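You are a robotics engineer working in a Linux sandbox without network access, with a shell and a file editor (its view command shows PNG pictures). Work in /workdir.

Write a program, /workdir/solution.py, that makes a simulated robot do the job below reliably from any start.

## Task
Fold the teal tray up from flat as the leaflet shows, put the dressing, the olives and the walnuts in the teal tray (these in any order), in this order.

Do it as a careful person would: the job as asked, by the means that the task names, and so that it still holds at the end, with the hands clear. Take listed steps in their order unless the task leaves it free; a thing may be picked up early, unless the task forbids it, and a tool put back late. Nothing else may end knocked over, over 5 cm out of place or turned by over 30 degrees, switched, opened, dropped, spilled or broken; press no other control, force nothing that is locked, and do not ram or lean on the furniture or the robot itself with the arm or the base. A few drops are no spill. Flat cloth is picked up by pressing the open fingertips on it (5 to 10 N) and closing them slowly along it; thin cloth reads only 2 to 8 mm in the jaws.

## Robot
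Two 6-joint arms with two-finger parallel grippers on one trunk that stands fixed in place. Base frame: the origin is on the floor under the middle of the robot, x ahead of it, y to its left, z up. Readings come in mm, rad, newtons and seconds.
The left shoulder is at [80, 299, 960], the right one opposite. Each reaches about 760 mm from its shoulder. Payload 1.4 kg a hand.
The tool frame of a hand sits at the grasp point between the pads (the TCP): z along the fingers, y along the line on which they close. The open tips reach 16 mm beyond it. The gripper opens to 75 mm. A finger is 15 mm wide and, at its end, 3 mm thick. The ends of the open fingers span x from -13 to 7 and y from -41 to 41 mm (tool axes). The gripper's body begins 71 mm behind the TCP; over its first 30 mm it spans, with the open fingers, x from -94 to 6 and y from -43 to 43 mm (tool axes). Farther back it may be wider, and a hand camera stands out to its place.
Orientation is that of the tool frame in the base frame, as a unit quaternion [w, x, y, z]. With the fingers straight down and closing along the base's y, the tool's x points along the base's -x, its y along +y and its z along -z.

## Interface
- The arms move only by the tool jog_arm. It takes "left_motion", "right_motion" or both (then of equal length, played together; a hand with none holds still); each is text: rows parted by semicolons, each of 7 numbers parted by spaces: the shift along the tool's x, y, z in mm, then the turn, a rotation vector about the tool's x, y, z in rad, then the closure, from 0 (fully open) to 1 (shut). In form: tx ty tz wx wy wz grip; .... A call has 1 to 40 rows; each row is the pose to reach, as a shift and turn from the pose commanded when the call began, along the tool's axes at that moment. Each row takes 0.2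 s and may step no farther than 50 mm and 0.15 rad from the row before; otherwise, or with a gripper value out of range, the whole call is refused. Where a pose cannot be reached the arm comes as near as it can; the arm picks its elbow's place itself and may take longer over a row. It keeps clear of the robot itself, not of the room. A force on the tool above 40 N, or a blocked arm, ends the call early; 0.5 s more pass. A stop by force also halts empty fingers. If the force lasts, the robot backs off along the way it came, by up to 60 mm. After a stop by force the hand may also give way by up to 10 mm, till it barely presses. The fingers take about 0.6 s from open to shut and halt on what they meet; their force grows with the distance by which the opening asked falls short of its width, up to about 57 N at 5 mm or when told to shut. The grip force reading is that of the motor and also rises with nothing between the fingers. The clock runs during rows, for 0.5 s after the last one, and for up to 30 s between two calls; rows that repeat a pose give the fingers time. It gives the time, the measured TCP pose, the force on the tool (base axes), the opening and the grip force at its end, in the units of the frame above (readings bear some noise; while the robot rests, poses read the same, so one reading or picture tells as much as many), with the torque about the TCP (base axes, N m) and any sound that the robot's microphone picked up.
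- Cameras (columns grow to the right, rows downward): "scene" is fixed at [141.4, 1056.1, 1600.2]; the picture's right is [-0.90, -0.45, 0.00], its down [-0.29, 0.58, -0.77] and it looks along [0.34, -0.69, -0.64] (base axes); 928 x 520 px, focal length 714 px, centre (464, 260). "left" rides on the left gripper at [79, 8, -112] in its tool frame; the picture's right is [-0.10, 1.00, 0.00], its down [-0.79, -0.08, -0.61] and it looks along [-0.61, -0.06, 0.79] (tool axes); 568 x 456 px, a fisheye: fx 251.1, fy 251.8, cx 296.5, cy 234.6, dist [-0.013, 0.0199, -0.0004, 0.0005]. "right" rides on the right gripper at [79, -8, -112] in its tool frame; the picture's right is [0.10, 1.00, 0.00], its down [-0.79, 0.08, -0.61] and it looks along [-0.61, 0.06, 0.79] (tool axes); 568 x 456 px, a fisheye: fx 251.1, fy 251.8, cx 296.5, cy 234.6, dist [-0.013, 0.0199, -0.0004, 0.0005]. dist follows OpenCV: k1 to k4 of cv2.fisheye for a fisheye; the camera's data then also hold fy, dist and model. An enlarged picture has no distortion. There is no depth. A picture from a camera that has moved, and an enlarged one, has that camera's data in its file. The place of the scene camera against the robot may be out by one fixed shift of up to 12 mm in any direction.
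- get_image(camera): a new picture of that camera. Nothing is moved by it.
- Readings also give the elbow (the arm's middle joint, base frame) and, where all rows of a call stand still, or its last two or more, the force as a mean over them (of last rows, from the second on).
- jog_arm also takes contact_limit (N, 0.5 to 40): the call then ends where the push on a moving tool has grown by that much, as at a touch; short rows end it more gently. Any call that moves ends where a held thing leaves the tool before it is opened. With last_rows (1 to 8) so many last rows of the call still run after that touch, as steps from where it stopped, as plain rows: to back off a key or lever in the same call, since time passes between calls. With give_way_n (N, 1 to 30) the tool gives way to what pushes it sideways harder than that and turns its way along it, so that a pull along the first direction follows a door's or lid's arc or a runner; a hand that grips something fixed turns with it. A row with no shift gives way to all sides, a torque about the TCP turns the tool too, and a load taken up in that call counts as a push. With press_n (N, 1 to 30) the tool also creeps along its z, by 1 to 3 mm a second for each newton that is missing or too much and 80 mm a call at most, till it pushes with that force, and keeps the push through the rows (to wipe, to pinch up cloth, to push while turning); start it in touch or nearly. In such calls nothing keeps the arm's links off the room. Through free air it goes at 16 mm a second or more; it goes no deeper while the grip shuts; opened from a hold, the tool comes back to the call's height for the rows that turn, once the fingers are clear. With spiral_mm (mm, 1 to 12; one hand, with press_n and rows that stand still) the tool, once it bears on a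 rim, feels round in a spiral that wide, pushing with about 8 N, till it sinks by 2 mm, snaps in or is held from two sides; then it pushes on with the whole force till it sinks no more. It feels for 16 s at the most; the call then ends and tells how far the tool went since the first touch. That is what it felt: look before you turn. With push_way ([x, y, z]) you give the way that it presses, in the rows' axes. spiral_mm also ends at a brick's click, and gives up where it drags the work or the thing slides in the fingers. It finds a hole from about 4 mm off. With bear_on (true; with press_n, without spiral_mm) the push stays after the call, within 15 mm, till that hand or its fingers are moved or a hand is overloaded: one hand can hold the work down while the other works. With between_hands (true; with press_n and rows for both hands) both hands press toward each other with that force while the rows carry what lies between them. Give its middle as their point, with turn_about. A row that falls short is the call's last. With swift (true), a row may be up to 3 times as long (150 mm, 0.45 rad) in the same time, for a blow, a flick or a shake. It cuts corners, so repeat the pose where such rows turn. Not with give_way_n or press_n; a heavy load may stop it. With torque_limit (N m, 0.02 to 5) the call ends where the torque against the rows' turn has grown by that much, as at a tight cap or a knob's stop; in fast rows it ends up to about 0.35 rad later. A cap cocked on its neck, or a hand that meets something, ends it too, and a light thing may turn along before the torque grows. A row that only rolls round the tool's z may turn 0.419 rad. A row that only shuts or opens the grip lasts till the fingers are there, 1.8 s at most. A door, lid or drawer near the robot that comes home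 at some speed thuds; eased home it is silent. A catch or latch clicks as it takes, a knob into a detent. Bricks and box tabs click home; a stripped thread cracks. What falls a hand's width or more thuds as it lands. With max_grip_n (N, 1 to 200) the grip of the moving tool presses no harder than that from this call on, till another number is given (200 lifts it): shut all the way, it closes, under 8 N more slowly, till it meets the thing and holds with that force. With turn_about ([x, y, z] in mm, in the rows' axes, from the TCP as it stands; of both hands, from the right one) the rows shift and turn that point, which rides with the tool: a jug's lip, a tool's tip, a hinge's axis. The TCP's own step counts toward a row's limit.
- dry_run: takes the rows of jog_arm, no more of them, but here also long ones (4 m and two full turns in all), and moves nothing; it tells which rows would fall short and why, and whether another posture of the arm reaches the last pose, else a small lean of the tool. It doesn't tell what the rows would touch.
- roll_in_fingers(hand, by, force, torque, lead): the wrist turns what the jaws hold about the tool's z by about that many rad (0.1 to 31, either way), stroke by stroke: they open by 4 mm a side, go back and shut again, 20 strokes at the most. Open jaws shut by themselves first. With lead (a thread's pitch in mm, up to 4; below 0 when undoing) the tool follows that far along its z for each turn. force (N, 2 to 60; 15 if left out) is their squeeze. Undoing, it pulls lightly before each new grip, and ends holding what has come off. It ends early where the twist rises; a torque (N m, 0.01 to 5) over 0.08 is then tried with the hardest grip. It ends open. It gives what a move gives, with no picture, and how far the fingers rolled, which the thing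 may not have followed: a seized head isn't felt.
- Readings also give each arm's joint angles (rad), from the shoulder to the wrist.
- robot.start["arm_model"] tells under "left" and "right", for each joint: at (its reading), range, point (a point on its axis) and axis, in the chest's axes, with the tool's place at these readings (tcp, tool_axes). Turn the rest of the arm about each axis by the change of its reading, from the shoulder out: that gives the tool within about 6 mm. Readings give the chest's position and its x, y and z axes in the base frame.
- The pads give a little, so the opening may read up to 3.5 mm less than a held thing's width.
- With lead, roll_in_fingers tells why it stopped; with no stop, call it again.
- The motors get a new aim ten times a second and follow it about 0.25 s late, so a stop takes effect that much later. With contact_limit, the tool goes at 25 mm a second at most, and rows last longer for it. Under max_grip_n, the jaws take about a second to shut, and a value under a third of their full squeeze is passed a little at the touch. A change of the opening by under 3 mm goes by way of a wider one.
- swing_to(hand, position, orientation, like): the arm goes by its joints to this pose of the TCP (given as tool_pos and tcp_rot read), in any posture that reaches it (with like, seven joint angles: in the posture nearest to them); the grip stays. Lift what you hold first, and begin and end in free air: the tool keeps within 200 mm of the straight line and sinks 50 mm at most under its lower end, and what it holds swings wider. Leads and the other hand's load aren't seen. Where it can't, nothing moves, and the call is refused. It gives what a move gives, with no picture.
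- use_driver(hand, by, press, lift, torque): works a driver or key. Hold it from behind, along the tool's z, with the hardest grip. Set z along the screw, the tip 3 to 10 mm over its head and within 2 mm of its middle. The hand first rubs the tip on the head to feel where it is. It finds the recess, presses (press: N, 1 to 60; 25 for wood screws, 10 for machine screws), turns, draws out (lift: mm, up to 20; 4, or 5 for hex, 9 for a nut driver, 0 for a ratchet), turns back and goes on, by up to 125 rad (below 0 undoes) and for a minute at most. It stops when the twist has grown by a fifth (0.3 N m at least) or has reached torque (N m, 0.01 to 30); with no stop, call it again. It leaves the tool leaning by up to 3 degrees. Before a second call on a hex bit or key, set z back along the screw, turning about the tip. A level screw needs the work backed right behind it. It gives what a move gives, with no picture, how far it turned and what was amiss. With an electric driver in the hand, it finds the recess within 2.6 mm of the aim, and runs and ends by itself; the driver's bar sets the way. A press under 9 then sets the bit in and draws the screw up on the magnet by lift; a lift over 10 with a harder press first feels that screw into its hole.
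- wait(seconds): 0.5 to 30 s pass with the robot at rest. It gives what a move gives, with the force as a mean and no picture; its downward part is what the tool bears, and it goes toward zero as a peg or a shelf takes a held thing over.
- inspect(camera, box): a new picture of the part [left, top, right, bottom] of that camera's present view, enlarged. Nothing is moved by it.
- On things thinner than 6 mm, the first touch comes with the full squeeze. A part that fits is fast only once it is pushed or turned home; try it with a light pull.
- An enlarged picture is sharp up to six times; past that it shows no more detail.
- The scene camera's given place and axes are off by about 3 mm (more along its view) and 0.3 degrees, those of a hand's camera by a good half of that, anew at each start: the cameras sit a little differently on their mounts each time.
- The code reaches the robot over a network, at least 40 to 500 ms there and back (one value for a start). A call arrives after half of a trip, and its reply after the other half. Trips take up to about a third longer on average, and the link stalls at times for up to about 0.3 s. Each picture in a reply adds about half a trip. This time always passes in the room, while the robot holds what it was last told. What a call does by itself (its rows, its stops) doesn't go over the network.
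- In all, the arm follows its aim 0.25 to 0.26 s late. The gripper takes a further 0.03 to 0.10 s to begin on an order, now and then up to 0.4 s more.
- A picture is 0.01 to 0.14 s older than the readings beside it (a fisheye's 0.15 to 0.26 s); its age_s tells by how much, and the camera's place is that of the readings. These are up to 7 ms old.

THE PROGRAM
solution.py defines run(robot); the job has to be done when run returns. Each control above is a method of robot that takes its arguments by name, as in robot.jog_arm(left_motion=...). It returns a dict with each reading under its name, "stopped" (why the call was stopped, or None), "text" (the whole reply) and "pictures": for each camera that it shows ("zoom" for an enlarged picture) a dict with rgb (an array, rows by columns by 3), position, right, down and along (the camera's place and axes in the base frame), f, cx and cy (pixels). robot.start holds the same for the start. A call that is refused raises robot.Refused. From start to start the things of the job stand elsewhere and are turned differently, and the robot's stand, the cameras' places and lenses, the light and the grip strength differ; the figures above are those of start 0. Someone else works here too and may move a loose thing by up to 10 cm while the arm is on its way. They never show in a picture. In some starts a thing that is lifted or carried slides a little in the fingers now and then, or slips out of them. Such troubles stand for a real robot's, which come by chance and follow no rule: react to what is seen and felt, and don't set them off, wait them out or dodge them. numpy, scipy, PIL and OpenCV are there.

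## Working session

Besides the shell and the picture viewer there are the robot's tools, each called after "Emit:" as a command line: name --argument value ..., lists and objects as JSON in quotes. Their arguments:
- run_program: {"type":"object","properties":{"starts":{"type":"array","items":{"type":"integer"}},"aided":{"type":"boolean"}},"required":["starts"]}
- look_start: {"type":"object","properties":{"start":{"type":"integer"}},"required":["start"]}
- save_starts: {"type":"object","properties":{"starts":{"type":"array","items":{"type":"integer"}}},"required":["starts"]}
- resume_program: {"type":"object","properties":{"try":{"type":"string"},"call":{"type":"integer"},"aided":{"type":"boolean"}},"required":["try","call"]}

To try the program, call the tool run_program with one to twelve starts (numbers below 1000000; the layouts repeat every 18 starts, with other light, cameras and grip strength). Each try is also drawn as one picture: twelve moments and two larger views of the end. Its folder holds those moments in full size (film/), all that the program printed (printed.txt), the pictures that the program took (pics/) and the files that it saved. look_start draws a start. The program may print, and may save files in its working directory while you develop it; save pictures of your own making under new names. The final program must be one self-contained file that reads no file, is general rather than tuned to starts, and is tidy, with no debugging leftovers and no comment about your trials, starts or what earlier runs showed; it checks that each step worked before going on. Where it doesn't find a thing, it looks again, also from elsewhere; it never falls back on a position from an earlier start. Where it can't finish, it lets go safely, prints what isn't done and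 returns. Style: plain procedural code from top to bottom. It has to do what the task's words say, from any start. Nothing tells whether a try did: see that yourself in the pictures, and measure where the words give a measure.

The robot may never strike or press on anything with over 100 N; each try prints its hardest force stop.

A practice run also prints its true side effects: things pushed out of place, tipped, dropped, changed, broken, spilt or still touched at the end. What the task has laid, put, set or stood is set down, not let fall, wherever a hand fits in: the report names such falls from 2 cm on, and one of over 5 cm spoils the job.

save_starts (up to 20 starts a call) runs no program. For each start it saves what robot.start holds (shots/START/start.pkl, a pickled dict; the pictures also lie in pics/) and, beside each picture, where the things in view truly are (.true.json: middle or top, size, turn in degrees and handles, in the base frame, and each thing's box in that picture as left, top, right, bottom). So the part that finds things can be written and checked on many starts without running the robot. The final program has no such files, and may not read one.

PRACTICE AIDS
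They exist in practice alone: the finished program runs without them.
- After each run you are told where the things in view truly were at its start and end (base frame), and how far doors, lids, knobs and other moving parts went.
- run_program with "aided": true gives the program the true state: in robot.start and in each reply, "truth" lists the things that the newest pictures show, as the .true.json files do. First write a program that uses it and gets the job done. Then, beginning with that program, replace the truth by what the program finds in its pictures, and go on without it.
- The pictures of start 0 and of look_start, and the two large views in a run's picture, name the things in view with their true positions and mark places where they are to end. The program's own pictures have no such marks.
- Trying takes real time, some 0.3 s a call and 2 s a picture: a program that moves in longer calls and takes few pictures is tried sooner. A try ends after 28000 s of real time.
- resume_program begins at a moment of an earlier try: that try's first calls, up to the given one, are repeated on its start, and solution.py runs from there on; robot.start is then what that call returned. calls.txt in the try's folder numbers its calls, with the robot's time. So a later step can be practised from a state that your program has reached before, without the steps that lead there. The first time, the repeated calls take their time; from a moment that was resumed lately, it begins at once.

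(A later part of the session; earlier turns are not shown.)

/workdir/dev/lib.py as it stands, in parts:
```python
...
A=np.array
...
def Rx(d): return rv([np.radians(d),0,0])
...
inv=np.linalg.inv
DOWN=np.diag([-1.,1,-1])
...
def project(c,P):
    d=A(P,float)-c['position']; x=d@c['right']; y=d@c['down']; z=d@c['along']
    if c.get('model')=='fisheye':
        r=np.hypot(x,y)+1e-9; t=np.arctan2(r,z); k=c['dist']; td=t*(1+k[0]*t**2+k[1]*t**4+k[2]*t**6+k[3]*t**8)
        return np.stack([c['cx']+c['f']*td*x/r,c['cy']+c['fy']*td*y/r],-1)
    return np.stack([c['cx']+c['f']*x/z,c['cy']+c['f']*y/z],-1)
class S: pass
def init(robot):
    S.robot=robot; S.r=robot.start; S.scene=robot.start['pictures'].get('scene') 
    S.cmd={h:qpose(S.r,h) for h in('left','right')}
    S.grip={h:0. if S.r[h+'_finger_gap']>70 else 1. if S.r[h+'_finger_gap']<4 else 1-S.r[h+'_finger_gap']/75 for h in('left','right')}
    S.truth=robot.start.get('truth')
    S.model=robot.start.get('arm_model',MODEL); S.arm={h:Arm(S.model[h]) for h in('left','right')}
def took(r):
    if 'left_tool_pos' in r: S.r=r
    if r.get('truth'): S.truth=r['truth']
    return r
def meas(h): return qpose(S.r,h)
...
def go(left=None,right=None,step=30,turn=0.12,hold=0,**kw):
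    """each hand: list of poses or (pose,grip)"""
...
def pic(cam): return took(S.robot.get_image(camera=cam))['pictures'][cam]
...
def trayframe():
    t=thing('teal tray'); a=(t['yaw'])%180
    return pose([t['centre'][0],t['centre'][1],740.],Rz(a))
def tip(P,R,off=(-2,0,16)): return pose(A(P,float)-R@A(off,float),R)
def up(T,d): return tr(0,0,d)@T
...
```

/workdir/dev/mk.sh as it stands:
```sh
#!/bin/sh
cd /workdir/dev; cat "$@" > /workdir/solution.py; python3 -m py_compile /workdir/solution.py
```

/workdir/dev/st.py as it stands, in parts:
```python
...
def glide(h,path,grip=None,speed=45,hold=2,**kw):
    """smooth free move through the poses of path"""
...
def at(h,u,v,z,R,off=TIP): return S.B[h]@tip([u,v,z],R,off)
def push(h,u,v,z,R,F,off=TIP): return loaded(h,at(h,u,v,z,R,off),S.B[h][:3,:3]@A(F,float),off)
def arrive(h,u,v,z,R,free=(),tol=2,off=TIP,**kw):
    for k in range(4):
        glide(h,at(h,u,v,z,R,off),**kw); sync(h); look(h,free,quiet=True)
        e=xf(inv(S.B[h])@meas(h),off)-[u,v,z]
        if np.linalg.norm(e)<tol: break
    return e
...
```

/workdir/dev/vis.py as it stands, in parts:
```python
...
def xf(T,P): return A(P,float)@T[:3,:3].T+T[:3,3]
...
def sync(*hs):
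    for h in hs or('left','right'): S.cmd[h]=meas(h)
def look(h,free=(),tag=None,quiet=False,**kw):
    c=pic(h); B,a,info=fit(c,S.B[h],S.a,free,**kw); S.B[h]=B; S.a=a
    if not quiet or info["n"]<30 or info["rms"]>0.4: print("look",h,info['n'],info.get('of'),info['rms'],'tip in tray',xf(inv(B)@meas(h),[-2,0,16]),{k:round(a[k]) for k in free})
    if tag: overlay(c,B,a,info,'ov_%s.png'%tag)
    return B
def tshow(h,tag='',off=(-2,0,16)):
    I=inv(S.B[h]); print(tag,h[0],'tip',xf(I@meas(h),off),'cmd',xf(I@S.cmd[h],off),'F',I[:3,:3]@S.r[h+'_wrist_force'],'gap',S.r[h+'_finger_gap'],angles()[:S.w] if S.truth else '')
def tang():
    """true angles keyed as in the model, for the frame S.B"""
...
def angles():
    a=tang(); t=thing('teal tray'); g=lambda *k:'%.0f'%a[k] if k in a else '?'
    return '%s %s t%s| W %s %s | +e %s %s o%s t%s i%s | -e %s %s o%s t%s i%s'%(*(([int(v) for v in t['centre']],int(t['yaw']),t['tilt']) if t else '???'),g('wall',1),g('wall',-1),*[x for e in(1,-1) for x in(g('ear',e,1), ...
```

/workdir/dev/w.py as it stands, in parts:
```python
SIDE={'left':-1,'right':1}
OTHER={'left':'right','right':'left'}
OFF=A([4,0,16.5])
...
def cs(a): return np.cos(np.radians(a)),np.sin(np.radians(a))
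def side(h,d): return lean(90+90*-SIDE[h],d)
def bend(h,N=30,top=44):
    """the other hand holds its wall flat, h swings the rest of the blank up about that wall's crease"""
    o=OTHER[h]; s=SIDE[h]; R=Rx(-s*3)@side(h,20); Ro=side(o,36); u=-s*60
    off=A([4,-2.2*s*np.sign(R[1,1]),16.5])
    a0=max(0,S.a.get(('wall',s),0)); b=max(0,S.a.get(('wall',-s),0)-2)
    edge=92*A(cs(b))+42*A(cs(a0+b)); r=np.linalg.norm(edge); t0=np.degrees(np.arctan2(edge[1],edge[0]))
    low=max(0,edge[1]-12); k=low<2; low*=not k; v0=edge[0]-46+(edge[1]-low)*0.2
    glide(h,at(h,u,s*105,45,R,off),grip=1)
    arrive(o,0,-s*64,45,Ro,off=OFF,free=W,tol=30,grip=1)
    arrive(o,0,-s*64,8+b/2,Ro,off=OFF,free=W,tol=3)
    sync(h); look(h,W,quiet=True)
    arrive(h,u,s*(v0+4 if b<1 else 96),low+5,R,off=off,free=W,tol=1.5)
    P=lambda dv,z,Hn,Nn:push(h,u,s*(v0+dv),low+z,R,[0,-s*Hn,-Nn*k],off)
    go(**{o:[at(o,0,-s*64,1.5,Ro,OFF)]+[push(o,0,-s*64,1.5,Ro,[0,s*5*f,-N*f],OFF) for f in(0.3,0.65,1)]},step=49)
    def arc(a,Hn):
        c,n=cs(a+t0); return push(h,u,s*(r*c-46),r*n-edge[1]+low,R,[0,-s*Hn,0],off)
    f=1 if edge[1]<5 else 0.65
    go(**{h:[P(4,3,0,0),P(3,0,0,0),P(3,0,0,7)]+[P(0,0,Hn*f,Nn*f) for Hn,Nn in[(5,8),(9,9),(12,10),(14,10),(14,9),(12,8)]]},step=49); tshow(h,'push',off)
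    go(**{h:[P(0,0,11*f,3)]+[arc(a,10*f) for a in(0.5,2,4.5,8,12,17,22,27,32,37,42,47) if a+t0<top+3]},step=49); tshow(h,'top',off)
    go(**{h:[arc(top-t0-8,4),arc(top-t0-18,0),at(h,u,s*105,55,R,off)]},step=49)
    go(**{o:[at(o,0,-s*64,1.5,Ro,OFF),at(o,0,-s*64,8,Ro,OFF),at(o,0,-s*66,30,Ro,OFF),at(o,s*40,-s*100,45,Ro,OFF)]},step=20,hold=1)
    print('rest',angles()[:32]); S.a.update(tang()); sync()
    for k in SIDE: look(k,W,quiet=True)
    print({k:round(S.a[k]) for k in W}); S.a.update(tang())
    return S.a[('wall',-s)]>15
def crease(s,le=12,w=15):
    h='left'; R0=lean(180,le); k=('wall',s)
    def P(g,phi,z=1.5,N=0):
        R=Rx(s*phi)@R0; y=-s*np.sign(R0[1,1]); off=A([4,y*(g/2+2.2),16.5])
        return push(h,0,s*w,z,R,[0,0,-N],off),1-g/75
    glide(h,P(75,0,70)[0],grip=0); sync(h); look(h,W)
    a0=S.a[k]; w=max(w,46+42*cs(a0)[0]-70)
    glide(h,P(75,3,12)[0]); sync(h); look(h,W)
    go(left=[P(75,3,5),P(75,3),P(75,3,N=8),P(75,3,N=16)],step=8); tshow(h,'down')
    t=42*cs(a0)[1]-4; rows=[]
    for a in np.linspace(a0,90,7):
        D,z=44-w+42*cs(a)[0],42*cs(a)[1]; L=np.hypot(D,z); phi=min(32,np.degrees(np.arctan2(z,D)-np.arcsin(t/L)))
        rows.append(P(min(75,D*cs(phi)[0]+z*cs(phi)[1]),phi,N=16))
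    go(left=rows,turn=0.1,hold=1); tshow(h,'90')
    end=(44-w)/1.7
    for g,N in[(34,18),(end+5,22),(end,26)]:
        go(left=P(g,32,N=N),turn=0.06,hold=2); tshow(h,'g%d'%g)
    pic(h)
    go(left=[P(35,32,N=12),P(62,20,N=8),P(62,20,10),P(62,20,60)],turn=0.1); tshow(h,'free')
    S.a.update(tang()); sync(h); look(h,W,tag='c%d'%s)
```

Emit:
run_program --starts '[2,10]' --aided true

```text
start 2: the program ran to its end; ended at 92 s after 78 calls; force stops 0; side effects: none; picture: runs/039_start2/film.png
truly, at the start (base frame, mm): teal tray middle [413.0, 118.0, 741.0], turned -82.0 degrees; dressing middle [659.0, -130.0, 796.0], turned -46.0 degrees; teal tray inside top [417.0, 118.0, 742.0], turned -82.0 degrees; olives middle [667.0, -209.0, 790.0], turned -38.0 degrees; walnuts middle [675.0, -289.0, 783.0], turned -30.0 degrees; teal tray front wall middle [347.0, 109.0, 741.0], turned to -0.0 degrees (shut 90.0, open 0.0); teal tray left front ear middle [332.0, 230.0, 741.0], turned to 0.0 degrees (shut 90.0, open 0.0); teal tray right front ear middle [365.0, -12.0, 741.0], turned to 0.0 degrees (shut 90.0, open 0.0); teal tray left outer wall middle [396.0, 244.0, 741.0], turned to 0.0 degrees (shut 90.0, open 0.0); teal tray right outer wall middle [431.0, -8.0, 741.0], turned to 0.0 degrees (shut 90.0, open 0.0); teal tray left wall top middle [393.0, 267.0, 741.0], turned to -0.0 degrees (shut 90.0, open 0.0); teal tray right wall top middle [434.0, -31.0, 741.0], turned to -0.0 degrees (shut 90.0, open 0.0); teal tray back wall middle [480.0, 127.0, 741.0], turned to -0.0 degrees (shut 90.0, open 0.0); teal tray left inner wall middle [390.0, 289.0, 741.0], turned to -0.0 degrees (shut 90.0, open 0.0); teal tray right inner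 wall middle [437.0, -53.0, 741.0], turned to -0.0 degrees (shut 90.0, open 0.0); teal tray left back ear middle [461.0, 248.0, 741.0], turned to 0.0 degrees (shut 90.0, open 0.0)
truly, at the end (base frame, mm): teal tray middle [416.0, 116.0, 741.0], turned -82.0 degrees; dressing middle [659.0, -130.0, 796.0], turned -46.0 degrees; teal tray inside top [420.0, 116.0, 742.0], turned -82.0 degrees; olives middle [667.0, -209.0, 790.0], turned -38.0 degrees; walnuts middle [675.0, -289.0, 783.0], turned -30.0 degrees; teal tray back wall middle [482.0, 125.0, 741.0], turned to -0.0 degrees (shut 90.0, open 0.0); teal tray left back ear middle [464.0, 246.0, 741.0], turned to 0.3 degrees (shut 90.0, open 0.0); teal tray right front ear middle [368.0, -15.0, 741.0], turned to 0.2 degrees (shut 90.0, open 0.0); teal tray front wall middle [349.0, 106.0, 741.0], turned to 0.8 degrees (shut 90.0, open 0.0); teal tray left outer wall middle [398.0, 241.0, 741.0], turned to 0.3 degrees (shut 90.0, open 0.0); teal tray right outer wall middle [433.0, -10.0, 741.0], turned to 0.3 degrees (shut 90.0, open 0.0); teal tray left wall top middle [395.0, 264.0, 741.0], turned to -0.0 degrees (shut 90.0, open 0.0); teal tray right wall top middle [436.0, -33.0, 741.0], turned to -0.0 degrees (shut 90.0, open 0.0); teal tray right inner wall middle [439.0, -56.0, 741.0], turned to -0.0 degrees (shut 90.0, open 0.0); teal tray left inner wall middle [392.0, 287.0, 741.0], turned to -0.0 degrees (shut 90.0, open 0.0); teal tray right back ear middle [497.0, 3.0, 741.0], turned to 0.8 degrees (shut 90.0, open 0.0)
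truly, parts that move: teal tray front wall turns from 90 (shut) to 0 (open) degrees: -0 at the start, -0.2 to 0.8 on the way, 0.8 at the end; teal tray left front ear turns from 90 (shut) to 0 (open) degrees: 0 at the start, 0 to 0.1 on the way, 0.1 at the end; teal tray right front ear turns from 90 (shut) to 0 (open) degrees: 0 at the start, 0 to 0.2 on the way, 0.2 at the end; teal tray left outer wall turns from 90 (shut) to 0 (open) degrees: 0 at the start, 0 to 0.3 on the way, 0.3 at the end; teal tray right outer wall turns from 90 (shut) to 0 (open) degrees: 0 at the start, 0 to 0.3 on the way, 0.3 at the end; teal tray left wall top turns from 90 (shut) to 0 (open) degrees: -0 at the start, -0 to -0 on the way, -0 at the end; teal tray right wall top turns from 90 (shut) to 0 (open) degrees: -0 at the start, -0 to -0 on the way, -0 at the end; teal tray back wall turns from 90 (shut) to 0 (open) degrees: -0 at the start, -0 to 0.8 on the way, -0 at the end
look left 223 223 0.15 tip in tray [  75.3 -109.6  154.4] {}
look right 223 223 0.15 tip in tray [-85.7 111.6 147.8] {}
push r tip [-65.5  82.6   0. ] cmd [-56.7  46.7   7.5] F [-0.7  7.9  4.8] gap 0.0 [413, 118, 741] -82 t0| W -0 -0 
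top r tip [-53.7  12.6 102. ] cmd [-53.6  14.  100.3] F [-1.6  2.   0. ] gap 0.0 [413, 118, 741] -82 t0| W -0 0 |
rest [414, 117, 741] -82 t0| W -0 0 |
{('wall', 1): -2, ('wall', -1): 1}
push r tip [-64.4  82.2  -0.1] cmd [-56.7  46.6   7.6] F [-1.3  9.7  1.7] gap 0.0 [414, 117, 741] -82 t0| W -0 -0 
top r tip [-52.9  13.  102.3] cmd [-53.6  14.  100.3] F [-2.3  3.8 -0.7] gap 0.0 [414, 117, 742] -82 t1| W -0 1 |
rest [415, 117, 741] -82 t0| W -0 0 |
{('wall', 1): -1, ('wall', -1): 1}
push r tip [-64.5  81.5  -0.2] cmd [-56.7  46.6   7.6] F [1.8 5.9 4.3] gap 0.0 [415, 117, 741] -82 t0| W -0 -0 
top r tip [-53.1  12.8 103.1] cmd [-53.6  13.9 100.3] F [-2.7  2.8 -0.4] gap 0.0 [415, 117, 741] -82 t0| W -0 0 |
rest [415, 116, 741] -82 t0| W -0 0 |
{('wall', 1): -1, ('wall', -1): 1}
push r tip [-63.5  83.3  -0. ] cmd [-56.7  46.5   7.6] F [0.9 4.8 7.2] gap 0.0 [415, 116, 741] -82 t0| W -0 0 |
top r tip [-52.7  14.2 101.3] cmd [-53.7  13.9 100.3] F [-2.5  3.8  0.5] gap 0.0 [415, 116, 741] -82 t0| W 1 -0 |
rest [416, 116, 741] -82 t0| W 1 -0 |
{('wall', 1): -1, ('wall', -1): 0}

start 10: the program ran to its end; ended at 168 s after 137 calls; force stops 0; side effects: none; picture: runs/039_start10/film.png
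truly, at the start (base frame, mm): teal tray middle [375.0, 18.0, 741.0], turned 94.0 degrees; dressing middle [318.0, -372.0, 796.0], turned 51.0 degrees; teal tray inside top [371.0, 18.0, 742.0], turned 94.0 degrees; olives middle [396.0, -354.0, 790.0], turned 59.0 degrees; walnuts middle [474.0, -336.0, 783.0], turned 67.0 degrees; teal tray back wall middle [308.0, 14.0, 741.0], turned to -0.0 degrees (shut 90.0, open 0.0); teal tray left back ear middle [318.0, -108.0, 741.0], turned to 0.0 degrees (shut 90.0, open 0.0); teal tray right back ear middle [302.0, 136.0, 741.0], turned to 0.0 degrees (shut 90.0, open 0.0); teal tray left outer wall middle [383.0, -108.0, 741.0], turned to 0.0 degrees (shut 90.0, open 0.0); teal tray front wall middle [442.0, 23.0, 741.0], turned to -0.0 degrees (shut 90.0, open 0.0); teal tray right outer wall middle [367.0, 145.0, 741.0], turned to 0.0 degrees (shut 90.0, open 0.0); teal tray left wall top middle [385.0, -132.0, 741.0], turned to -0.0 degrees (shut 90.0, open 0.0); teal tray right wall top middle [365.0, 168.0, 741.0], turned to -0.0 degrees (shut 90.0, open 0.0); teal tray left inner wall middle [386.0, -154.0, 741.0], turned to -0.0 degrees (shut 90.0, open 0.0); teal tray left front ear middle [448.0, -100.0, 741.0], turned to 0.0 degrees (shut 90.0, open 0.0); teal tray right inner wall middle [364.0, 191.0, 741.0], turned to -0.0 degrees (shut 90.0, open 0.0)
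truly, at the end (base frame, mm): teal tray middle [374.0, 19.0, 741.0], turned 94.0 degrees; dressing middle [318.0, -372.0, 796.0], turned 51.0 degrees; teal tray inside top [370.0, 19.0, 742.0], turned 94.0 degrees; olives middle [396.0, -354.0, 790.0], turned 59.0 degrees; teal tray back wall middle [307.0, 15.0, 746.0], turned to 14.0 degrees (shut 90.0, open 0.0); teal tray front wall middle [439.0, 24.0, 749.0], turned to 23.2 degrees (shut 90.0, open 0.0); teal tray left back ear middle [318.0, -108.0, 746.0], turned to 0.8 degrees (shut 90.0, open 0.0); teal tray right front ear middle [429.0, 146.0, 749.0], turned to 0.6 degrees (shut 90.0, open 0.0); tray leaflet middle [568.0, 165.0, 873.0], turned -82.0 degrees; teal tray left outer wall middle [383.0, -107.0, 741.0], turned to 0.6 degrees (shut 90.0, open 0.0); teal tray right outer wall middle [365.0, 146.0, 741.0], turned to 0.6 degrees (shut 90.0, open 0.0); teal tray left wall top middle [384.0, -131.0, 741.0], turned to -0.0 degrees (shut 90.0, open 0.0); teal tray right wall top middle [363.0, 169.0, 741.0], turned to -0.0 degrees (shut 90.0, open 0.0); teal tray right inner wall middle [361.0, 192.0, 742.0], turned to -0.0 degrees (shut 90.0, open 0.0); teal tray left inner wall middle [386.0, -153.0, 742.0], turned to -0.0 degrees (shut 90.0, open 0.0); teal tray right back ear middle [301.0, 137.0, 746.0], turned to 0.4 degrees (shut 90.0, open 0.0)
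truly, parts that move: teal tray back wall turns from 90 (shut) to 0 (open) degrees: -0 at the start, -0 to 37 on the way, 14 at the end; teal tray left back ear turns from 90 (shut) to 0 (open) degrees: 0 at the start, 0 to 0.8 on the way, 0.8 at the end; teal tray right back ear turns from 90 (shut) to 0 (open) degrees: 0 at the start, 0 to 0.4 on the way, 0.4 at the end; teal tray left outer wall turns from 90 (shut) to 0 (open) degrees: 0 at the start, 0 to 0.8 on the way, 0.6 at the end; teal tray front wall turns from 90 (shut) to 0 (open) degrees: -0 at the start, -0 to 47.1 on the way, 23.2 at the end; teal tray right outer wall turns from 90 (shut) to 0 (open) degrees: 0 at the start, 0 to 0.8 on the way, 0.6 at the end; teal tray left wall top turns from 90 (shut) to 0 (open) degrees: -0 at the start, -0 to -0 on the way, -0 at the end; teal tray right wall top turns from 90 (shut) to 0 (open) degrees: -0 at the start, -0 to -0 on the way, -0 at the end
look left 73 73 0.16 tip in tray [  77.5 -111.3  155.2] {}
look right 226 226 0.14 tip in tray [-92.2 107.9 147.9] {}
push r tip [-63.2  88.1   1.9] cmd [-54.7  47.6   8.4] F [-0.7  7.5 17.2] gap 0.0 [375, 18, 741] 94 t0| W -0 -0 | 
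top r tip [-52.7  15.6 100.4] cmd [-52.   14.9  99.9] F [-1.1  0.2 -1.4] gap 0.0 [375, 18, 742] 94 t1| W -0 1 | +
rest [376, 18, 741] 94 t0| W -0 0 | +
{('wall', 1): -1, ('wall', -1): 1}
push r tip [-64.3  82.1   2.3] cmd [-54.7  47.5   8.4] F [ 0.1  6.8 11.3] gap 0.0 [376, 18, 741] 94 t0| W -0 0 | +
top r tip [-60.6  36.4  95.3] cmd [-52.   14.8 100. ] F [-1.2  4.2  2.3] gap 0.0 [389, 19, 773] 94 t44| W 6 44 | 
rest [376, 18, 741] 94 t0| W 1 14 | +
{('wall', 1): 1, ('wall', -1): 14}
push r tip [-61.5  83.9  18.2] cmd [-52.7  57.1  24.8] F [-3.1  6.8  2.6] gap 0.0 [374, 19, 752] 94 t14| W 0 14 | 
top r tip [-60.   38.9  83.7] cmd [-54.7  23.8  88.3] F [-1.6  2.7  1.6] gap 0.0 [388, 20, 775] 94 t47| W 4 47 | 
rest [374, 19, 741] 94 t0| W 1 17 | +
{('wall', 1): 1, ('wall', -1): 18}
push l tip [ 60.7 -88.3  -0.4] cmd [ 68.8 -53.3  -3.7] F [-0.8 -5.5  6.8] gap 0.0 [374, 18, 741] 94 t1| W 1 17 | +
top l tip [ 62.5 -44.2  76. ] cmd [ 65.  -25.4  76.5] F [-1.8 -6.4  1.7] gap 0.0 [368, 18, 764] 94 t30| W 30 47 |
rest [374, 20, 741] 94 t0| W 9 22 | +
{('wall', 1): 8, ('wall', -1): 21}
push l tip [ 61.4 -74.5  21. ] cmd [ 65.8 -51.2  19.4] F [ 0.9 -4.8  1.3] gap 0.0 [374, 19, 745] 94 t5| W 5 42 | +
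top l tip [ 63.4 -34.8  81.3] cmd [ 65.  -19.   82.5] F [-0.7 -5.5  1.3] gap 0.0 [365, 19, 769] 94 t37| W 37 46 |
rest [374, 19, 741] 94 t0| W 13 22 | 
look right 141 146 0.44 tip in tray [-36.3 100.5  40.7] {('wall', 1): 11, ('wall', -1): 21}
{('wall', 1): 11, ('wall', -1): 21}
push l tip [ 61.4 -71.6  28.3] cmd [ 65.8 -48.6  28.2] F [-1.5 -6.3  1. ] gap 0.0 [374, 19, 747] 94 t8| W 8 43 | +
top l tip [ 62.8 -37.2  79.9] cmd [ 65.  -20.5  80.7] F [ 0.1 -5.4  1.8] gap 0.0 [366, 18, 768] 94 t36| W 36 45 |
rest [374, 18, 741] 94 t0| W 14 23 | 
{('wall', 1): 11, ('wall', -1): 22}
push l tip [ 60.9 -70.9  30.9] cmd [ 65.8 -48.2  29.8] F [ 2.2 -2.7  2.2] gap 0.0 [374, 18, 748] 94 t8| W 8 43 | +
top l tip [ 62.6 -35.5  82.7] cmd [ 65.  -19.3  81.9] F [-0.9 -5.3  0.7] gap 0.0 [366, 18, 768] 94 t36| W 36 47 |
rest [374, 19, 741] 94 t0| W 14 23 | 
look right 145 149 0.49 tip in tray [-37.2 100.7  39.9] {('wall', 1): 12, ('wall', -1): 22}
{('wall', 1): 12, ('wall', -1): 22}
```

View /workdir/runs/037_start10/z.png

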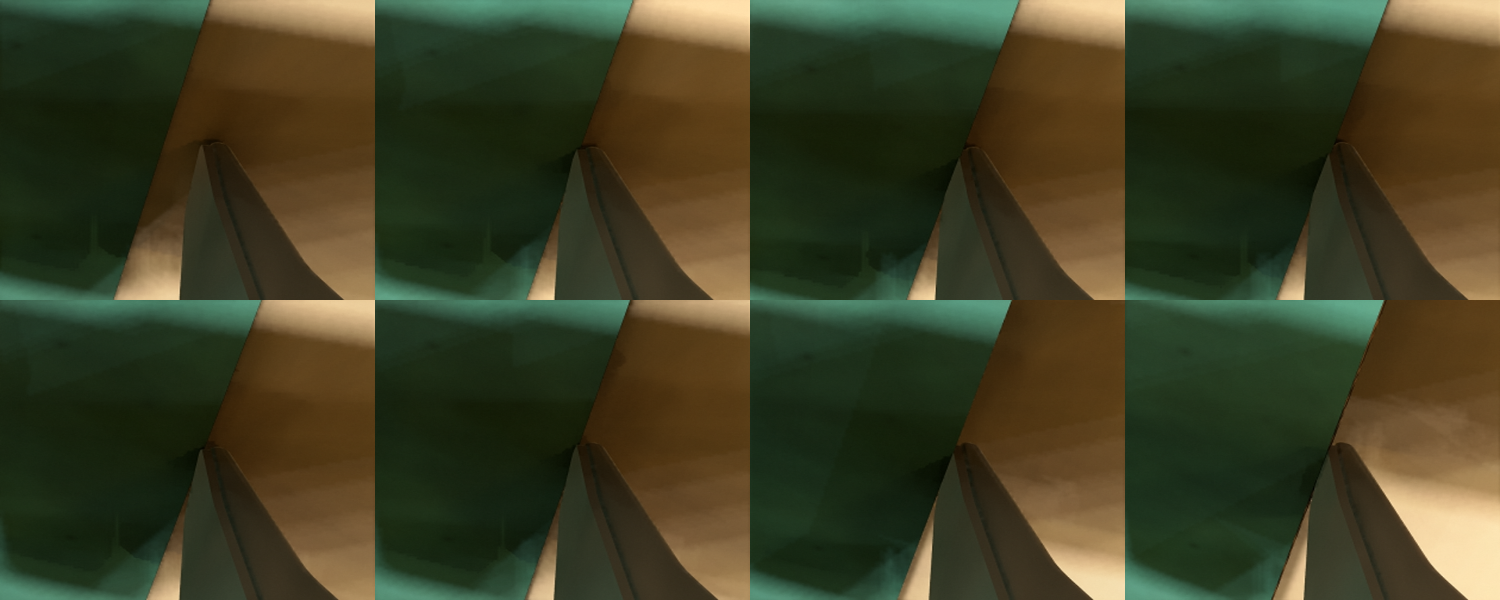

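```bash
cd /workdir/dev; cat > e22.py <<'EOF'
def czoom(h,off,half=16):
    c=pic(h); q=project(c,xf(meas(h),off))
    return took(S.robot.inspect(camera=h,box=[int(q[0]-half*1.25),int(q[1]-half),int(q[0]+half*1.25),int(q[1]+half)]))['pictures']['zoom']['rgb']
def trial(h,g,phi,le,prof,calls,shots=None):
    s=SIDE[h]; u=-s*60; R=Rx(-s*phi)@side(h,le); y=s*np.sign(R[1,1])
    off=A([4,y*(g/2 if g else -2.2),16.5])
    arrive(h,u,s*91,5,R,off=off,grip=1-g/75,tol=1.5)
    P=lambda v,z,Hn,Nn:push(h,u,s*v,z,R,[0,-s*Hn,-Nn],off)
    def rep():
        q=xf(inv(S.B[h])@meas(h),off); w=tang()
        if shots is not None: shots.append(czoom(h,off))
        return '| %.1f %.1f F%.0f w%.1f '%(q[1],q[2],S.r[h+'_wrist_force'][2],w[('wall',-1)])
    go(**{h:[P(90,3,0,0),P(90,0,0,0),P(90,0,0,8)]},step=49); t=rep()
    go(**{h:[P(88,0,a,b) for a,b in prof]},step=49); t+=rep()
    H=10
    for c in calls:
        go(**{h:[P(134*cs(a)[0]-46,134*cs(a)[1],H,N) for a,N in c]},step=49); t+=rep()
    print('g',g,'phi',phi,'le',le,t)
    go(**{h:[P(88,8,H/2,0),P(90,6,0,0),P(98,10,0,0),P(80,10,0,0),P(80,1.5,0,0),P(80,1.5,0,12),P(80,1.5,0,12),P(80,1.5,0,0),P(80,8,0,0)]},step=49)
    sync(h); look(h,quiet=True)
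def run(robot):
    init(robot)
    B=trayframe(); S.B={'left':B,'right':B}
    for h,s in SIDE.items():
        glide(h,[at(h,-s*80,s*110,150,side(h,28),OFF)],grip=1); sync(h); look(h)
    o='left'; Ro=side(o,36)
    arrive(o,0,-64,45,Ro,off=OFF,tol=30); arrive(o,0,-64,8,Ro,off=OFF,tol=3)
    go(left=[at(o,0,-64,1.5,Ro,OFF)]+[push(o,0,-64,1.5,Ro,[0,5*f,-30*f],OFF) for f in(0.3,0.65,1)],step=49)
    shots=[]
    hn=[(5,8),(9,9),(12,10),(14,10),(14,9),(12,8)]
    for g,phi,le in((0,3,20),(30,10,20),(0,3,3),(30,10,3)):
        trial('right',g,phi,le,hn,[[(0,3),(0.5,0)],[(1,0),(2,0)]],shots)
    for k in range(2):
      for g,phi,le in((0,3,20),(30,10,20),(0,3,3),(30,10,3)):
        trial('right',g,phi,le,hn,[[(0,3),(0.5,0),(2,0),(4.5,0)]])
    shots=[cv2.resize(x,(300,240)) for x in shots]
    cv2.imwrite('z.png',np.vstack([np.hstack(shots[i:i+4]) for i in range(0,16,4)])[...,::-1])
EOF
./mk.sh lib.py vis.py st.py w.py e22.py
```

```text
(no output)
```

Emit:
run_program --starts '[2]' --aided true

```text
start 2: the program ran to its end; ended at 151 s after 161 calls; force stops 0; side effects: topping tray back is still touched; picture: runs/040_start2/film.png
truly, at the start (base frame, mm): teal tray middle [413.0, 118.0, 741.0], turned -82.0 degrees; dressing middle [659.0, -130.0, 796.0], turned -46.0 degrees; teal tray inside top [417.0, 118.0, 742.0], turned -82.0 degrees; olives middle [667.0, -209.0, 790.0], turned -38.0 degrees; walnuts middle [675.0, -289.0, 783.0], turned -30.0 degrees; teal tray front wall middle [347.0, 109.0, 741.0], turned to -0.0 degrees (shut 90.0, open 0.0); teal tray left front ear middle [332.0, 230.0, 741.0], turned to 0.0 degrees (shut 90.0, open 0.0); teal tray right front ear middle [365.0, -12.0, 741.0], turned to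 0.0 degrees (shut 90.0, open 0.0); teal tray left outer wall middle [396.0, 244.0, 741.0], turned to 0.0 degrees (shut 90.0, open 0.0); teal tray right outer wall middle [431.0, -8.0, 741.0], turned to 0.0 degrees (shut 90.0, open 0.0); teal tray left wall top middle [393.0, 267.0, 741.0], turned to -0.0 degrees (shut 90.0, open 0.0); teal tray right wall top middle [434.0, -31.0, 741.0], turned to -0.0 degrees (shut 90.0, open 0.0); teal tray back wall middle [480.0, 127.0, 741.0], turned to -0.0 degrees (shut 90.0, open 0.0); teal tray left inner wall middle [390.0, 289.0, 741.0], turned to -0.0 degrees (shut 90.0, open 0.0); teal tray right inner wall middle [437.0, -53.0, 741.0], turned to -0.0 degrees (shut 90.0, open 0.0); teal tray left back ear middle [461.0, 248.0, 741.0], turned to 0.0 degrees (shut 90.0, open 0.0)
truly, at the end (base frame, mm): teal tray middle [417.0, 117.0, 741.0], turned -80.0 degrees; dressing middle [659.0, -130.0, 796.0], turned -46.0 degrees; teal tray inside top [421.0, 117.0, 742.0], turned -80.0 degrees; olives middle [667.0, -209.0, 790.0], turned -38.0 degrees; walnuts middle [675.0, -289.0, 783.0], turned -30.0 degrees; teal tray back wall middle [483.0, 128.0, 741.0], turned to -0.0 degrees (shut 90.0, open 0.0); teal tray front wall middle [351.0, 105.0, 741.0], turned to -0.2 degrees (shut 90.0, open 0.0); teal tray right front ear middle [374.0, -15.0, 741.0], turned to 0.3 degrees (shut 90.0, open 0.0); teal tray right outer wall middle [439.0, -8.0, 741.0], turned to 0.2 degrees (shut 90.0, open 0.0); teal tray left back ear middle [460.0, 249.0, 741.0], turned to 0.3 degrees (shut 90.0, open 0.0); teal tray right wall top middle [443.0, -31.0, 741.0], turned to -0.0 degrees (shut 90.0, open 0.0); teal tray right back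 ear middle [503.0, 7.0, 741.0], turned to 0.3 degrees (shut 90.0, open 0.0); teal tray right inner wall middle [447.0, -54.0, 741.0], turned to -0.0 degrees (shut 90.0, open 0.0); teal tray left outer wall middle [395.0, 242.0, 741.0], turned to 0.2 degrees (shut 90.0, open 0.0); teal tray left wall top middle [391.0, 265.0, 741.0], turned to -0.0 degrees (shut 90.0, open 0.0); teal tray left front ear middle [332.0, 226.0, 741.0], turned to 0.3 degrees (shut 90.0, open 0.0)
truly, parts that move: teal tray front wall turns from 90 (shut) to 0 (open) degrees: -0 at the start, -0.2 to 1.3 on the way, -0.2 at the end; teal tray left front ear turns from 90 (shut) to 0 (open) degrees: 0 at the start, 0 to 0.3 on the way, 0.3 at the end; teal tray right front ear turns from 90 (shut) to 0 (open) degrees: 0 at the start, 0 to 0.3 on the way, 0.3 at the end; teal tray left outer wall turns from 90 (shut) to 0 (open) degrees: 0 at the start, 0 to 0.2 on the way, 0.2 at the end; teal tray right outer wall turns from 90 (shut) to 0 (open) degrees: 0 at the start, 0 to 0.2 on the way, 0.2 at the end; teal tray left wall top turns from 90 (shut) to 0 (open) degrees: -0 at the start, -0 to -0 on the way, -0 at the end; teal tray right wall top turns from 90 (shut) to 0 (open) degrees: -0 at the start, -0 to -0 on the way, -0 at the end; teal tray back wall turns from 90 (shut) to 0 (open) degrees: -0 at the start, -0 to 4.6 on the way, -0 at the end
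look left 222 222 0.15 tip in tray [  74.9 -109.4  154.9] {}
look right 222 222 0.16 tip in tray [-86.3 112.  147.7] {}
g 0 phi 3 le 20 | 91.5 -0.7 F4 w-0.0 | 82.5 -0.2 F3 w-0.0 | 82.3 0.6 F-0 w0.0 | 82.3 3.6 F-2 w1.2 
g 30 phi 10 le 20 | 92.3 -0.9 F5 w0.0 | 80.4 -0.2 F4 w0.0 | 79.8 3.1 F-2 w0.7 | 79.4 5.3 F-1 w1.4 
g 0 phi 3 le 3 | 92.7 -2.0 F4 w0.0 | 82.0 -0.4 F3 w-0.0 | 81.9 2.7 F-1 w1.1 | 81.6 5.0 F-1 w2.0 
g 30 phi 10 le 3 | 92.8 -2.5 F3 w-0.0 | 81.4 -1.3 F-1 w-0.0 | 81.5 3.2 F-1 w1.4 | 56.5 11.1 F-0 w1.0 
g 0 phi 3 le 20 | 92.4 -1.3 F5 w-0.0 | 82.7 0.3 F1 w0.1 | 49.7 21.3 F-1 w0.3 
g 30 phi 10 le 20 | 92.8 -1.0 F6 w-0.0 | 81.6 -0.2 F4 w-0.0 | 51.2 21.7 F-2 w0.1 
g 0 phi 3 le 3 | 91.6 -2.0 F7 w-0.0 | 82.2 -1.0 F4 w-0.0 | 81.6 8.8 F-1 w3.6 
g 30 phi 10 le 3 | 92.6 -2.3 F5 w-0.0 | 82.0 -0.8 F1 w-0.0 | 54.7 19.3 F-0 w1.0 
g 0 phi 3 le 20 | 91.7 -1.2 F8 w0.0 | 81.7 0.7 F1 w0.1 | 51.6 19.3 F-1 w0.9 
g 30 phi 10 le 20 | 93.0 -0.8 F2 w0.0 | 80.6 -0.1 F-1 w0.0 | 51.4 22.1 F-1 w0.9 
g 0 phi 3 le 3 | 92.6 -2.4 F4 w0.2 | 83.3 -1.0 F3 w0.1 | 82.5 11.0 F-0 w4.6 
g 30 phi 10 le 3 | 93.8 -2.7 F3 w-0.0 | 82.2 -0.8 F0 w0.1 | 59.1 17.3 F-1 w0.8
```

View /workdir/runs/040_start2/z.png

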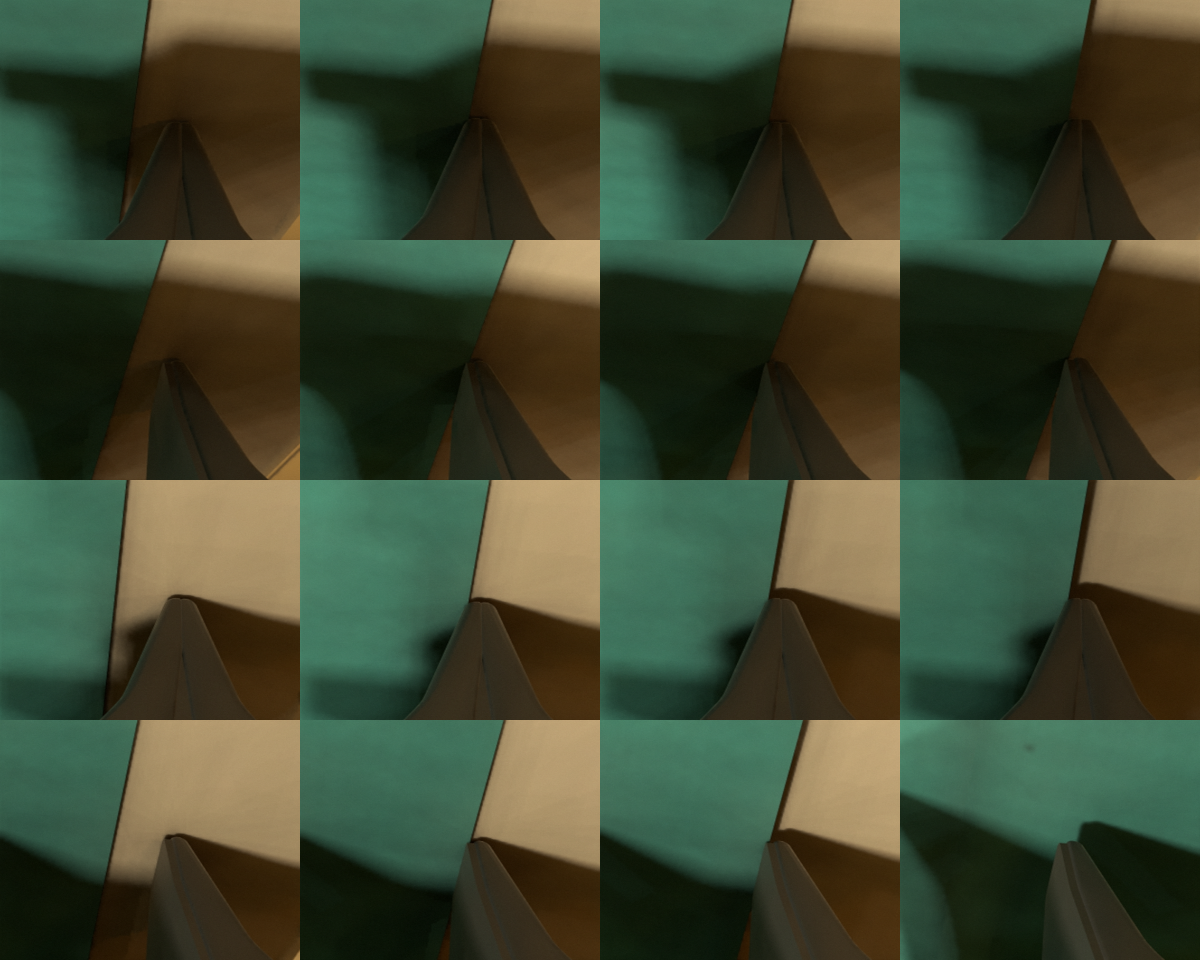

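```bash
cd /workdir/dev; cat > e22.py <<'EOF'
def trial(h,g,phi,le,prof,H):
    s=SIDE[h]; u=-s*75; R=Rx(-s*phi)@side(h,le); y=s*np.sign(R[1,1])
    off=A([4,y*(g/2 if g else -2.2),16.5])
    arrive(h,u,s*90.5,5,R,off=off,grip=1-g/75,tol=1.5)
    z0=0
    P=lambda v,z,Hn,Nn:push(h,u,s*v,z+z0,R,[0,-s*Hn,-Nn],off)
    def rep():
        q=xf(inv(S.B[h])@meas(h),off); w=tang()
        return '| %.1f %.1f F%.0f w%.1f '%(q[1],q[2],S.r[h+'_wrist_force'][2],w[('wall',-1)])
    go(**{h:[P(90,3,0,0),P(90,0,0,0),P(90,0,0,10)]},step=49); t=rep()
    z0=xf(inv(S.B[h])@meas(h),off)[2]
    go(**{h:[P(88,0,a,b) for a,b in prof]},step=49); t+=rep()
    go(**{h:[P(134*cs(a)[0]-46,134*cs(a)[1],H,N) for a,N in[(0,6),(0,2),(0.7,0),(2,0),(4,0),(7,0),(10,0)]]},step=49); t+=rep()
    print('g',g,'phi',phi,'le',le,'H',H,t)
    go(**{h:[P(88,8,H/2,0),P(90,6,0,0),P(98,10,0,0),P(80,10,0,0),P(80,1.5,0,0),P(80,1.5,0,12),P(80,1.5,0,12),P(80,1.5,0,0),P(80,8,0,0)]},step=49)
    sync(h); look(h,quiet=True)
def run(robot):
    init(robot)
    B=trayframe(); S.B={'left':B,'right':B}
    for h,s in SIDE.items():
        glide(h,[at(h,-s*80,s*110,150,side(h,28),OFF)],grip=1); sync(h); look(h)
    o='left'; Ro=side(o,36)
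    arrive(o,0,-64,45,Ro,off=OFF,tol=30); arrive(o,0,-64,8,Ro,off=OFF,tol=3)
    go(left=[at(o,0,-64,1.5,Ro,OFF)]+[push(o,0,-64,1.5,Ro,[0,5*f,-30*f],OFF) for f in(0.3,0.65,1)],step=49)
    for H in(7,7,10,5):
      for g,phi,le in((0,0,20),(30,7,20),(0,0,2),(30,7,2)):
        trial('right',g,phi,le,[(5,7),(9,7),(13,7),(13,7),(9,10),(5,14),(5,14),(H,11)],H)
EOF
./mk.sh lib.py vis.py st.py w.py e22.py
```

```text
(no output)
```

Emit:
run_program --starts '[2]' --aided true

```text
start 2: the program ran to its end; ended at 197 s after 153 calls; force stops 0; side effects: topping tray back is still touched; picture: runs/041_start2/film.png
truly, at the start (base frame, mm): teal tray middle [413.0, 118.0, 741.0], turned -82.0 degrees; dressing middle [659.0, -130.0, 796.0], turned -46.0 degrees; teal tray inside top [417.0, 118.0, 742.0], turned -82.0 degrees; olives middle [667.0, -209.0, 790.0], turned -38.0 degrees; walnuts middle [675.0, -289.0, 783.0], turned -30.0 degrees; teal tray front wall middle [347.0, 109.0, 741.0], turned to -0.0 degrees (shut 90.0, open 0.0); teal tray left front ear middle [332.0, 230.0, 741.0], turned to 0.0 degrees (shut 90.0, open 0.0); teal tray right front ear middle [365.0, -12.0, 741.0], turned to 0.0 degrees (shut 90.0, open 0.0); teal tray left outer wall middle [396.0, 244.0, 741.0], turned to 0.0 degrees (shut 90.0, open 0.0); teal tray right outer wall middle [431.0, -8.0, 741.0], turned to 0.0 degrees (shut 90.0, open 0.0); teal tray left wall top middle [393.0, 267.0, 741.0], turned to -0.0 degrees (shut 90.0, open 0.0); teal tray right wall top middle [434.0, -31.0, 741.0], turned to -0.0 degrees (shut 90.0, open 0.0); teal tray back wall middle [480.0, 127.0, 741.0], turned to -0.0 degrees (shut 90.0, open 0.0);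 teal tray left inner wall middle [390.0, 289.0, 741.0], turned to -0.0 degrees (shut 90.0, open 0.0); teal tray right inner wall middle [437.0, -53.0, 741.0], turned to -0.0 degrees (shut 90.0, open 0.0); teal tray left back ear middle [461.0, 248.0, 741.0], turned to 0.0 degrees (shut 90.0, open 0.0)
truly, at the end (base frame, mm): teal tray middle [422.0, 115.0, 741.0], turned -78.0 degrees; dressing middle [659.0, -130.0, 796.0], turned -46.0 degrees; teal tray inside top [426.0, 116.0, 742.0], turned -78.0 degrees; olives middle [667.0, -209.0, 790.0], turned -38.0 degrees; walnuts middle [675.0, -289.0, 783.0], turned -30.0 degrees; teal tray back wall middle [488.0, 130.0, 741.0], turned to 0.0 degrees (shut 90.0, open 0.0); teal tray right front ear middle [385.0, -19.0, 741.0], turned to 0.4 degrees (shut 90.0, open 0.0); teal tray front wall middle [357.0, 101.0, 741.0], turned to -0.2 degrees (shut 90.0, open 0.0); teal tray right outer wall middle [450.0, -9.0, 741.0], turned to 0.2 degrees (shut 90.0, open 0.0); teal tray right wall top middle [455.0, -32.0, 741.0], turned to -0.0 degrees (shut 90.0, open 0.0); teal tray left back ear middle [459.0, 249.0, 741.0], turned to 0.4 degrees (shut 90.0, open 0.0); teal tray right inner wall middle [459.0, -54.0, 741.0], turned to -0.0 degrees (shut 90.0, open 0.0); teal tray right back ear middle [512.0, 10.0, 741.0], turned to 0.4 degrees (shut 90.0, open 0.0); teal tray left outer wall middle [395.0, 239.0, 741.0], turned to 0.2 degrees (shut 90.0, open 0.0); teal tray left wall top middle [390.0, 262.0, 741.0], turned to -0.0 degrees (shut 90.0, open 0.0); teal tray left front ear middle [332.0, 221.0, 741.0], turned to 0.3 degrees (shut 90.0, open 0.0)
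truly, parts that move: teal tray front wall turns from 90 (shut) to 0 (open) degrees: -0 at the start, -0.3 to 2.8 on the way, -0.2 at the end; teal tray left front ear turns from 90 (shut) to 0 (open) degrees: 0 at the start, 0 to 0.3 on the way, 0.3 at the end; teal tray right front ear turns from 90 (shut) to 0 (open) degrees: 0 at the start, 0 to 0.4 on the way, 0.4 at the end; teal tray left outer wall turns from 90 (shut) to 0 (open) degrees: 0 at the start, 0 to 0.2 on the way, 0.2 at the end; teal tray right outer wall turns from 90 (shut) to 0 (open) degrees: 0 at the start, 0 to 0.2 on the way, 0.2 at the end; teal tray left wall top turns from 90 (shut) to 0 (open) degrees: -0 at the start, -0 to -0 on the way, -0 at the end; teal tray right wall top turns from 90 (shut) to 0 (open) degrees: -0 at the start, -0 to -0 on the way, -0 at the end; teal tray back wall turns from 90 (shut) to 0 (open) degrees: -0 at the start, -0 to 8.6 on the way, 0 at the end
look left 220 220 0.13 tip in tray [  75.  -109.1  154.3] {}
look right 223 223 0.15 tip in tray [-85.7 111.6 147.9] {}
g 0 phi 0 le 20 H 7 | 94.5 -1.8 F5 w-0.0 | 84.7 -2.1 F9 w-0.0 | 80.8 20.6 F-1 w8.3 
g 30 phi 7 le 20 H 7 | 92.9 -1.3 F8 w0.0 | 81.4 -1.3 F7 w0.1 | 59.3 27.0 F-0 w0.5 
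g 0 phi 0 le 2 H 7 | 92.5 -2.8 F6 w0.0 | 83.8 -3.0 F10 w0.0 | 81.0 18.6 F-1 w7.5 
g 30 phi 7 le 2 H 7 | 92.5 -2.7 F4 w0.0 | 82.6 -2.9 F10 w0.0 | 63.8 24.0 F-0 w0.8 
g 0 phi 0 le 20 H 7 | 92.4 -2.2 F4 w0.0 | 84.5 -2.6 F8 w-0.0 | 80.5 21.2 F-1 w8.6 
g 30 phi 7 le 20 H 7 | 91.9 -1.8 F9 w-0.0 | 82.0 -1.0 F6 w0.0 | 57.9 27.7 F-1 w0.5 
g 0 phi 0 le 2 H 7 | 91.8 -2.7 F6 w0.0 | 84.5 -2.7 F9 w-0.0 | 81.7 19.6 F-1 w7.9 
g 30 phi 7 le 2 H 7 | 92.9 -2.6 F6 w0.0 | 83.6 -2.6 F8 w0.0 | 62.5 25.6 F-1 w0.7 
g 0 phi 0 le 20 H 10 | 91.4 -2.6 F8 w0.0 | 84.0 -2.4 F12 w-0.0 | 80.2 20.7 F-1 w8.1 
g 30 phi 7 le 20 H 10 | 92.1 -1.5 F9 w0.0 | 79.9 -0.5 F5 w0.1 | 48.1 29.2 F-0 w1.1 
g 0 phi 0 le 2 H 10 | 90.9 -2.7 F9 w0.1 | 83.0 -2.5 F12 w0.0 | 80.3 19.1 F-2 w7.5 
g 30 phi 7 le 2 H 10 | 93.1 -3.0 F3 w0.0 | 82.9 -2.3 F7 w0.0 | 52.1 26.4 F-1 w0.6 
g 0 phi 0 le 20 H 5 | 93.4 -1.7 F4 w0.0 | 85.5 -1.8 F9 w0.0 | 69.8 24.9 F-0 w-0.0 
g 30 phi 7 le 20 H 5 | 92.8 -1.5 F4 w0.0 | 83.2 -1.2 F5 w0.0 | 65.4 26.0 F-1 w0.1 
g 0 phi 0 le 2 H 5 | 91.5 -3.3 F8 w0.1 | 85.3 -3.7 F13 w0.0 | 82.1 17.8 F-1 w7.6 
g 30 phi 7 le 2 H 5 | 92.3 -3.0 F6 w0.0 | 84.8 -2.7 F8 w0.0 | 68.2 21.2 F-1 w1.1
```

```bash
cd /workdir/dev; python3 - <<'EOF'
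s=open('w.py').read()
i=s.index('def bend'); j=s.index('def crease')
s=s[:i]+'''def bend(h,N=30,H=9):
    """the other hand holds its wall flat, h swings the rest of the blank up about that wall's crease"""
    o=OTHER[h]; s=SIDE[h]; R=side(h,14); Ro=side(o,36); u=-s*70
    off=A([4,-2.2*s*np.sign(R[1,1]),16.5])
    a0=max(0,S.a.get(('wall',s),0)); b=max(0,S.a.get(('wall',-s),0)-2); top=45+a0*0.6
    edge=92*A(cs(b))+42*A(cs(a0+b)); r=np.linalg.norm(edge); t0=np.degrees(np.arctan2(edge[1],edge[0]))
    low=max(0,edge[1]-12); k=low<2; low*=not k; v0=edge[0]-46+(edge[1]-low)*0.2
    glide(h,at(h,u,s*105,45,R,off),grip=1)
    arrive(o,0,-s*64,45,Ro,off=OFF,free=W,tol=30,grip=1)
    arrive(o,0,-s*64,8+b/2,Ro,off=OFF,free=W,tol=3)
    sync(h); look(h,W,quiet=True)
    arrive(h,u,s*(v0+3 if b<1 else 94),low+5,R,off=off,free=W,tol=1.5)
    z0=0
    P=lambda dv,z,Hn,Nn:push(h,u,s*(v0+dv),low+z+z0,R,[0,-s*Hn,-Nn*k],off)
    go(**{o:[at(o,0,-s*64,1.5,Ro,OFF)]+[push(o,0,-s*64,1.5,Ro,[0,s*5*f,-N*f],OFF) for f in(0.3,0.65,1)],h:[S.cmd[h],P(3,3,0,0),P(2,0,0,0),P(2,0,0,10)]},step=49)
    if k: z0=np.clip(xf(inv(S.B[h])@meas(h),off)[2],-4,3)
    def arc(a,Hn):
        c,n=cs(a+t0); return push(h,u,s*(r*c-46),r*n-edge[1]+low+z0,R,[0,-s*Hn,0],off)
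    f=1 if edge[1]<6 else 0.65
    go(**{h:[P(0,0,Hn*f,Nn*f) for Hn,Nn in[(5,7),(9,7),(13,7),(13,7),(9,10),(5,14),(5,14),(H,11)]]},step=49); tshow(h,'push',off)
    go(**{h:[P(0,0,H*f,6),P(0,0,H*f,2)]+[arc(a,H*f) for a in[0.7,2,4,6.5,9,12,15,*range(18,70,4)] if a+t0<top+2]},step=49); tshow(h,'top',off)
    go(**{h:[arc(top-t0-8,4),arc(top-t0-18,0),at(h,u,s*105,55,R,off)]},step=49)
    go(**{o:[at(o,0,-s*64,1.5,Ro,OFF),at(o,0,-s*64,8,Ro,OFF),at(o,0,-s*66,30,Ro,OFF),at(o,s*40,-s*100,45,Ro,OFF)]},step=20,hold=1)
    print('rest',angles()[:32]); S.a.update(tang()); sync()
    for k in SIDE: look(k,W,quiet=True)
    print({k:round(S.a[k]) for k in W}); S.a.update(tang())
    return S.a[('wall',-s)]>13
'''+s[j:]
open('w.py','w').write(s)
EOF
cat > e21.py <<'EOF'
def run(robot):
    init(robot)
    B=trayframe(); S.B={'left':B,'right':B}
    for h,s in SIDE.items():
        glide(h,[at(h,-s*80,s*110,150,side(h,28),OFF)],grip=1); sync(h); look(h)
    for h in('right','left'):
        for k in range(3):
            if bend(h): break
        else: return
    glide('right',[up(S.cmd['right'],80),tip([330,-200,930],DOWN)])
    glide('left',up(S.cmd['left'],60))
    print('T',S.r['time_s'])
    crease(-1); crease(1,le=22)
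EOF
./mk.sh lib.py vis.py st.py w.py e21.py
```

```text
(no output)
```

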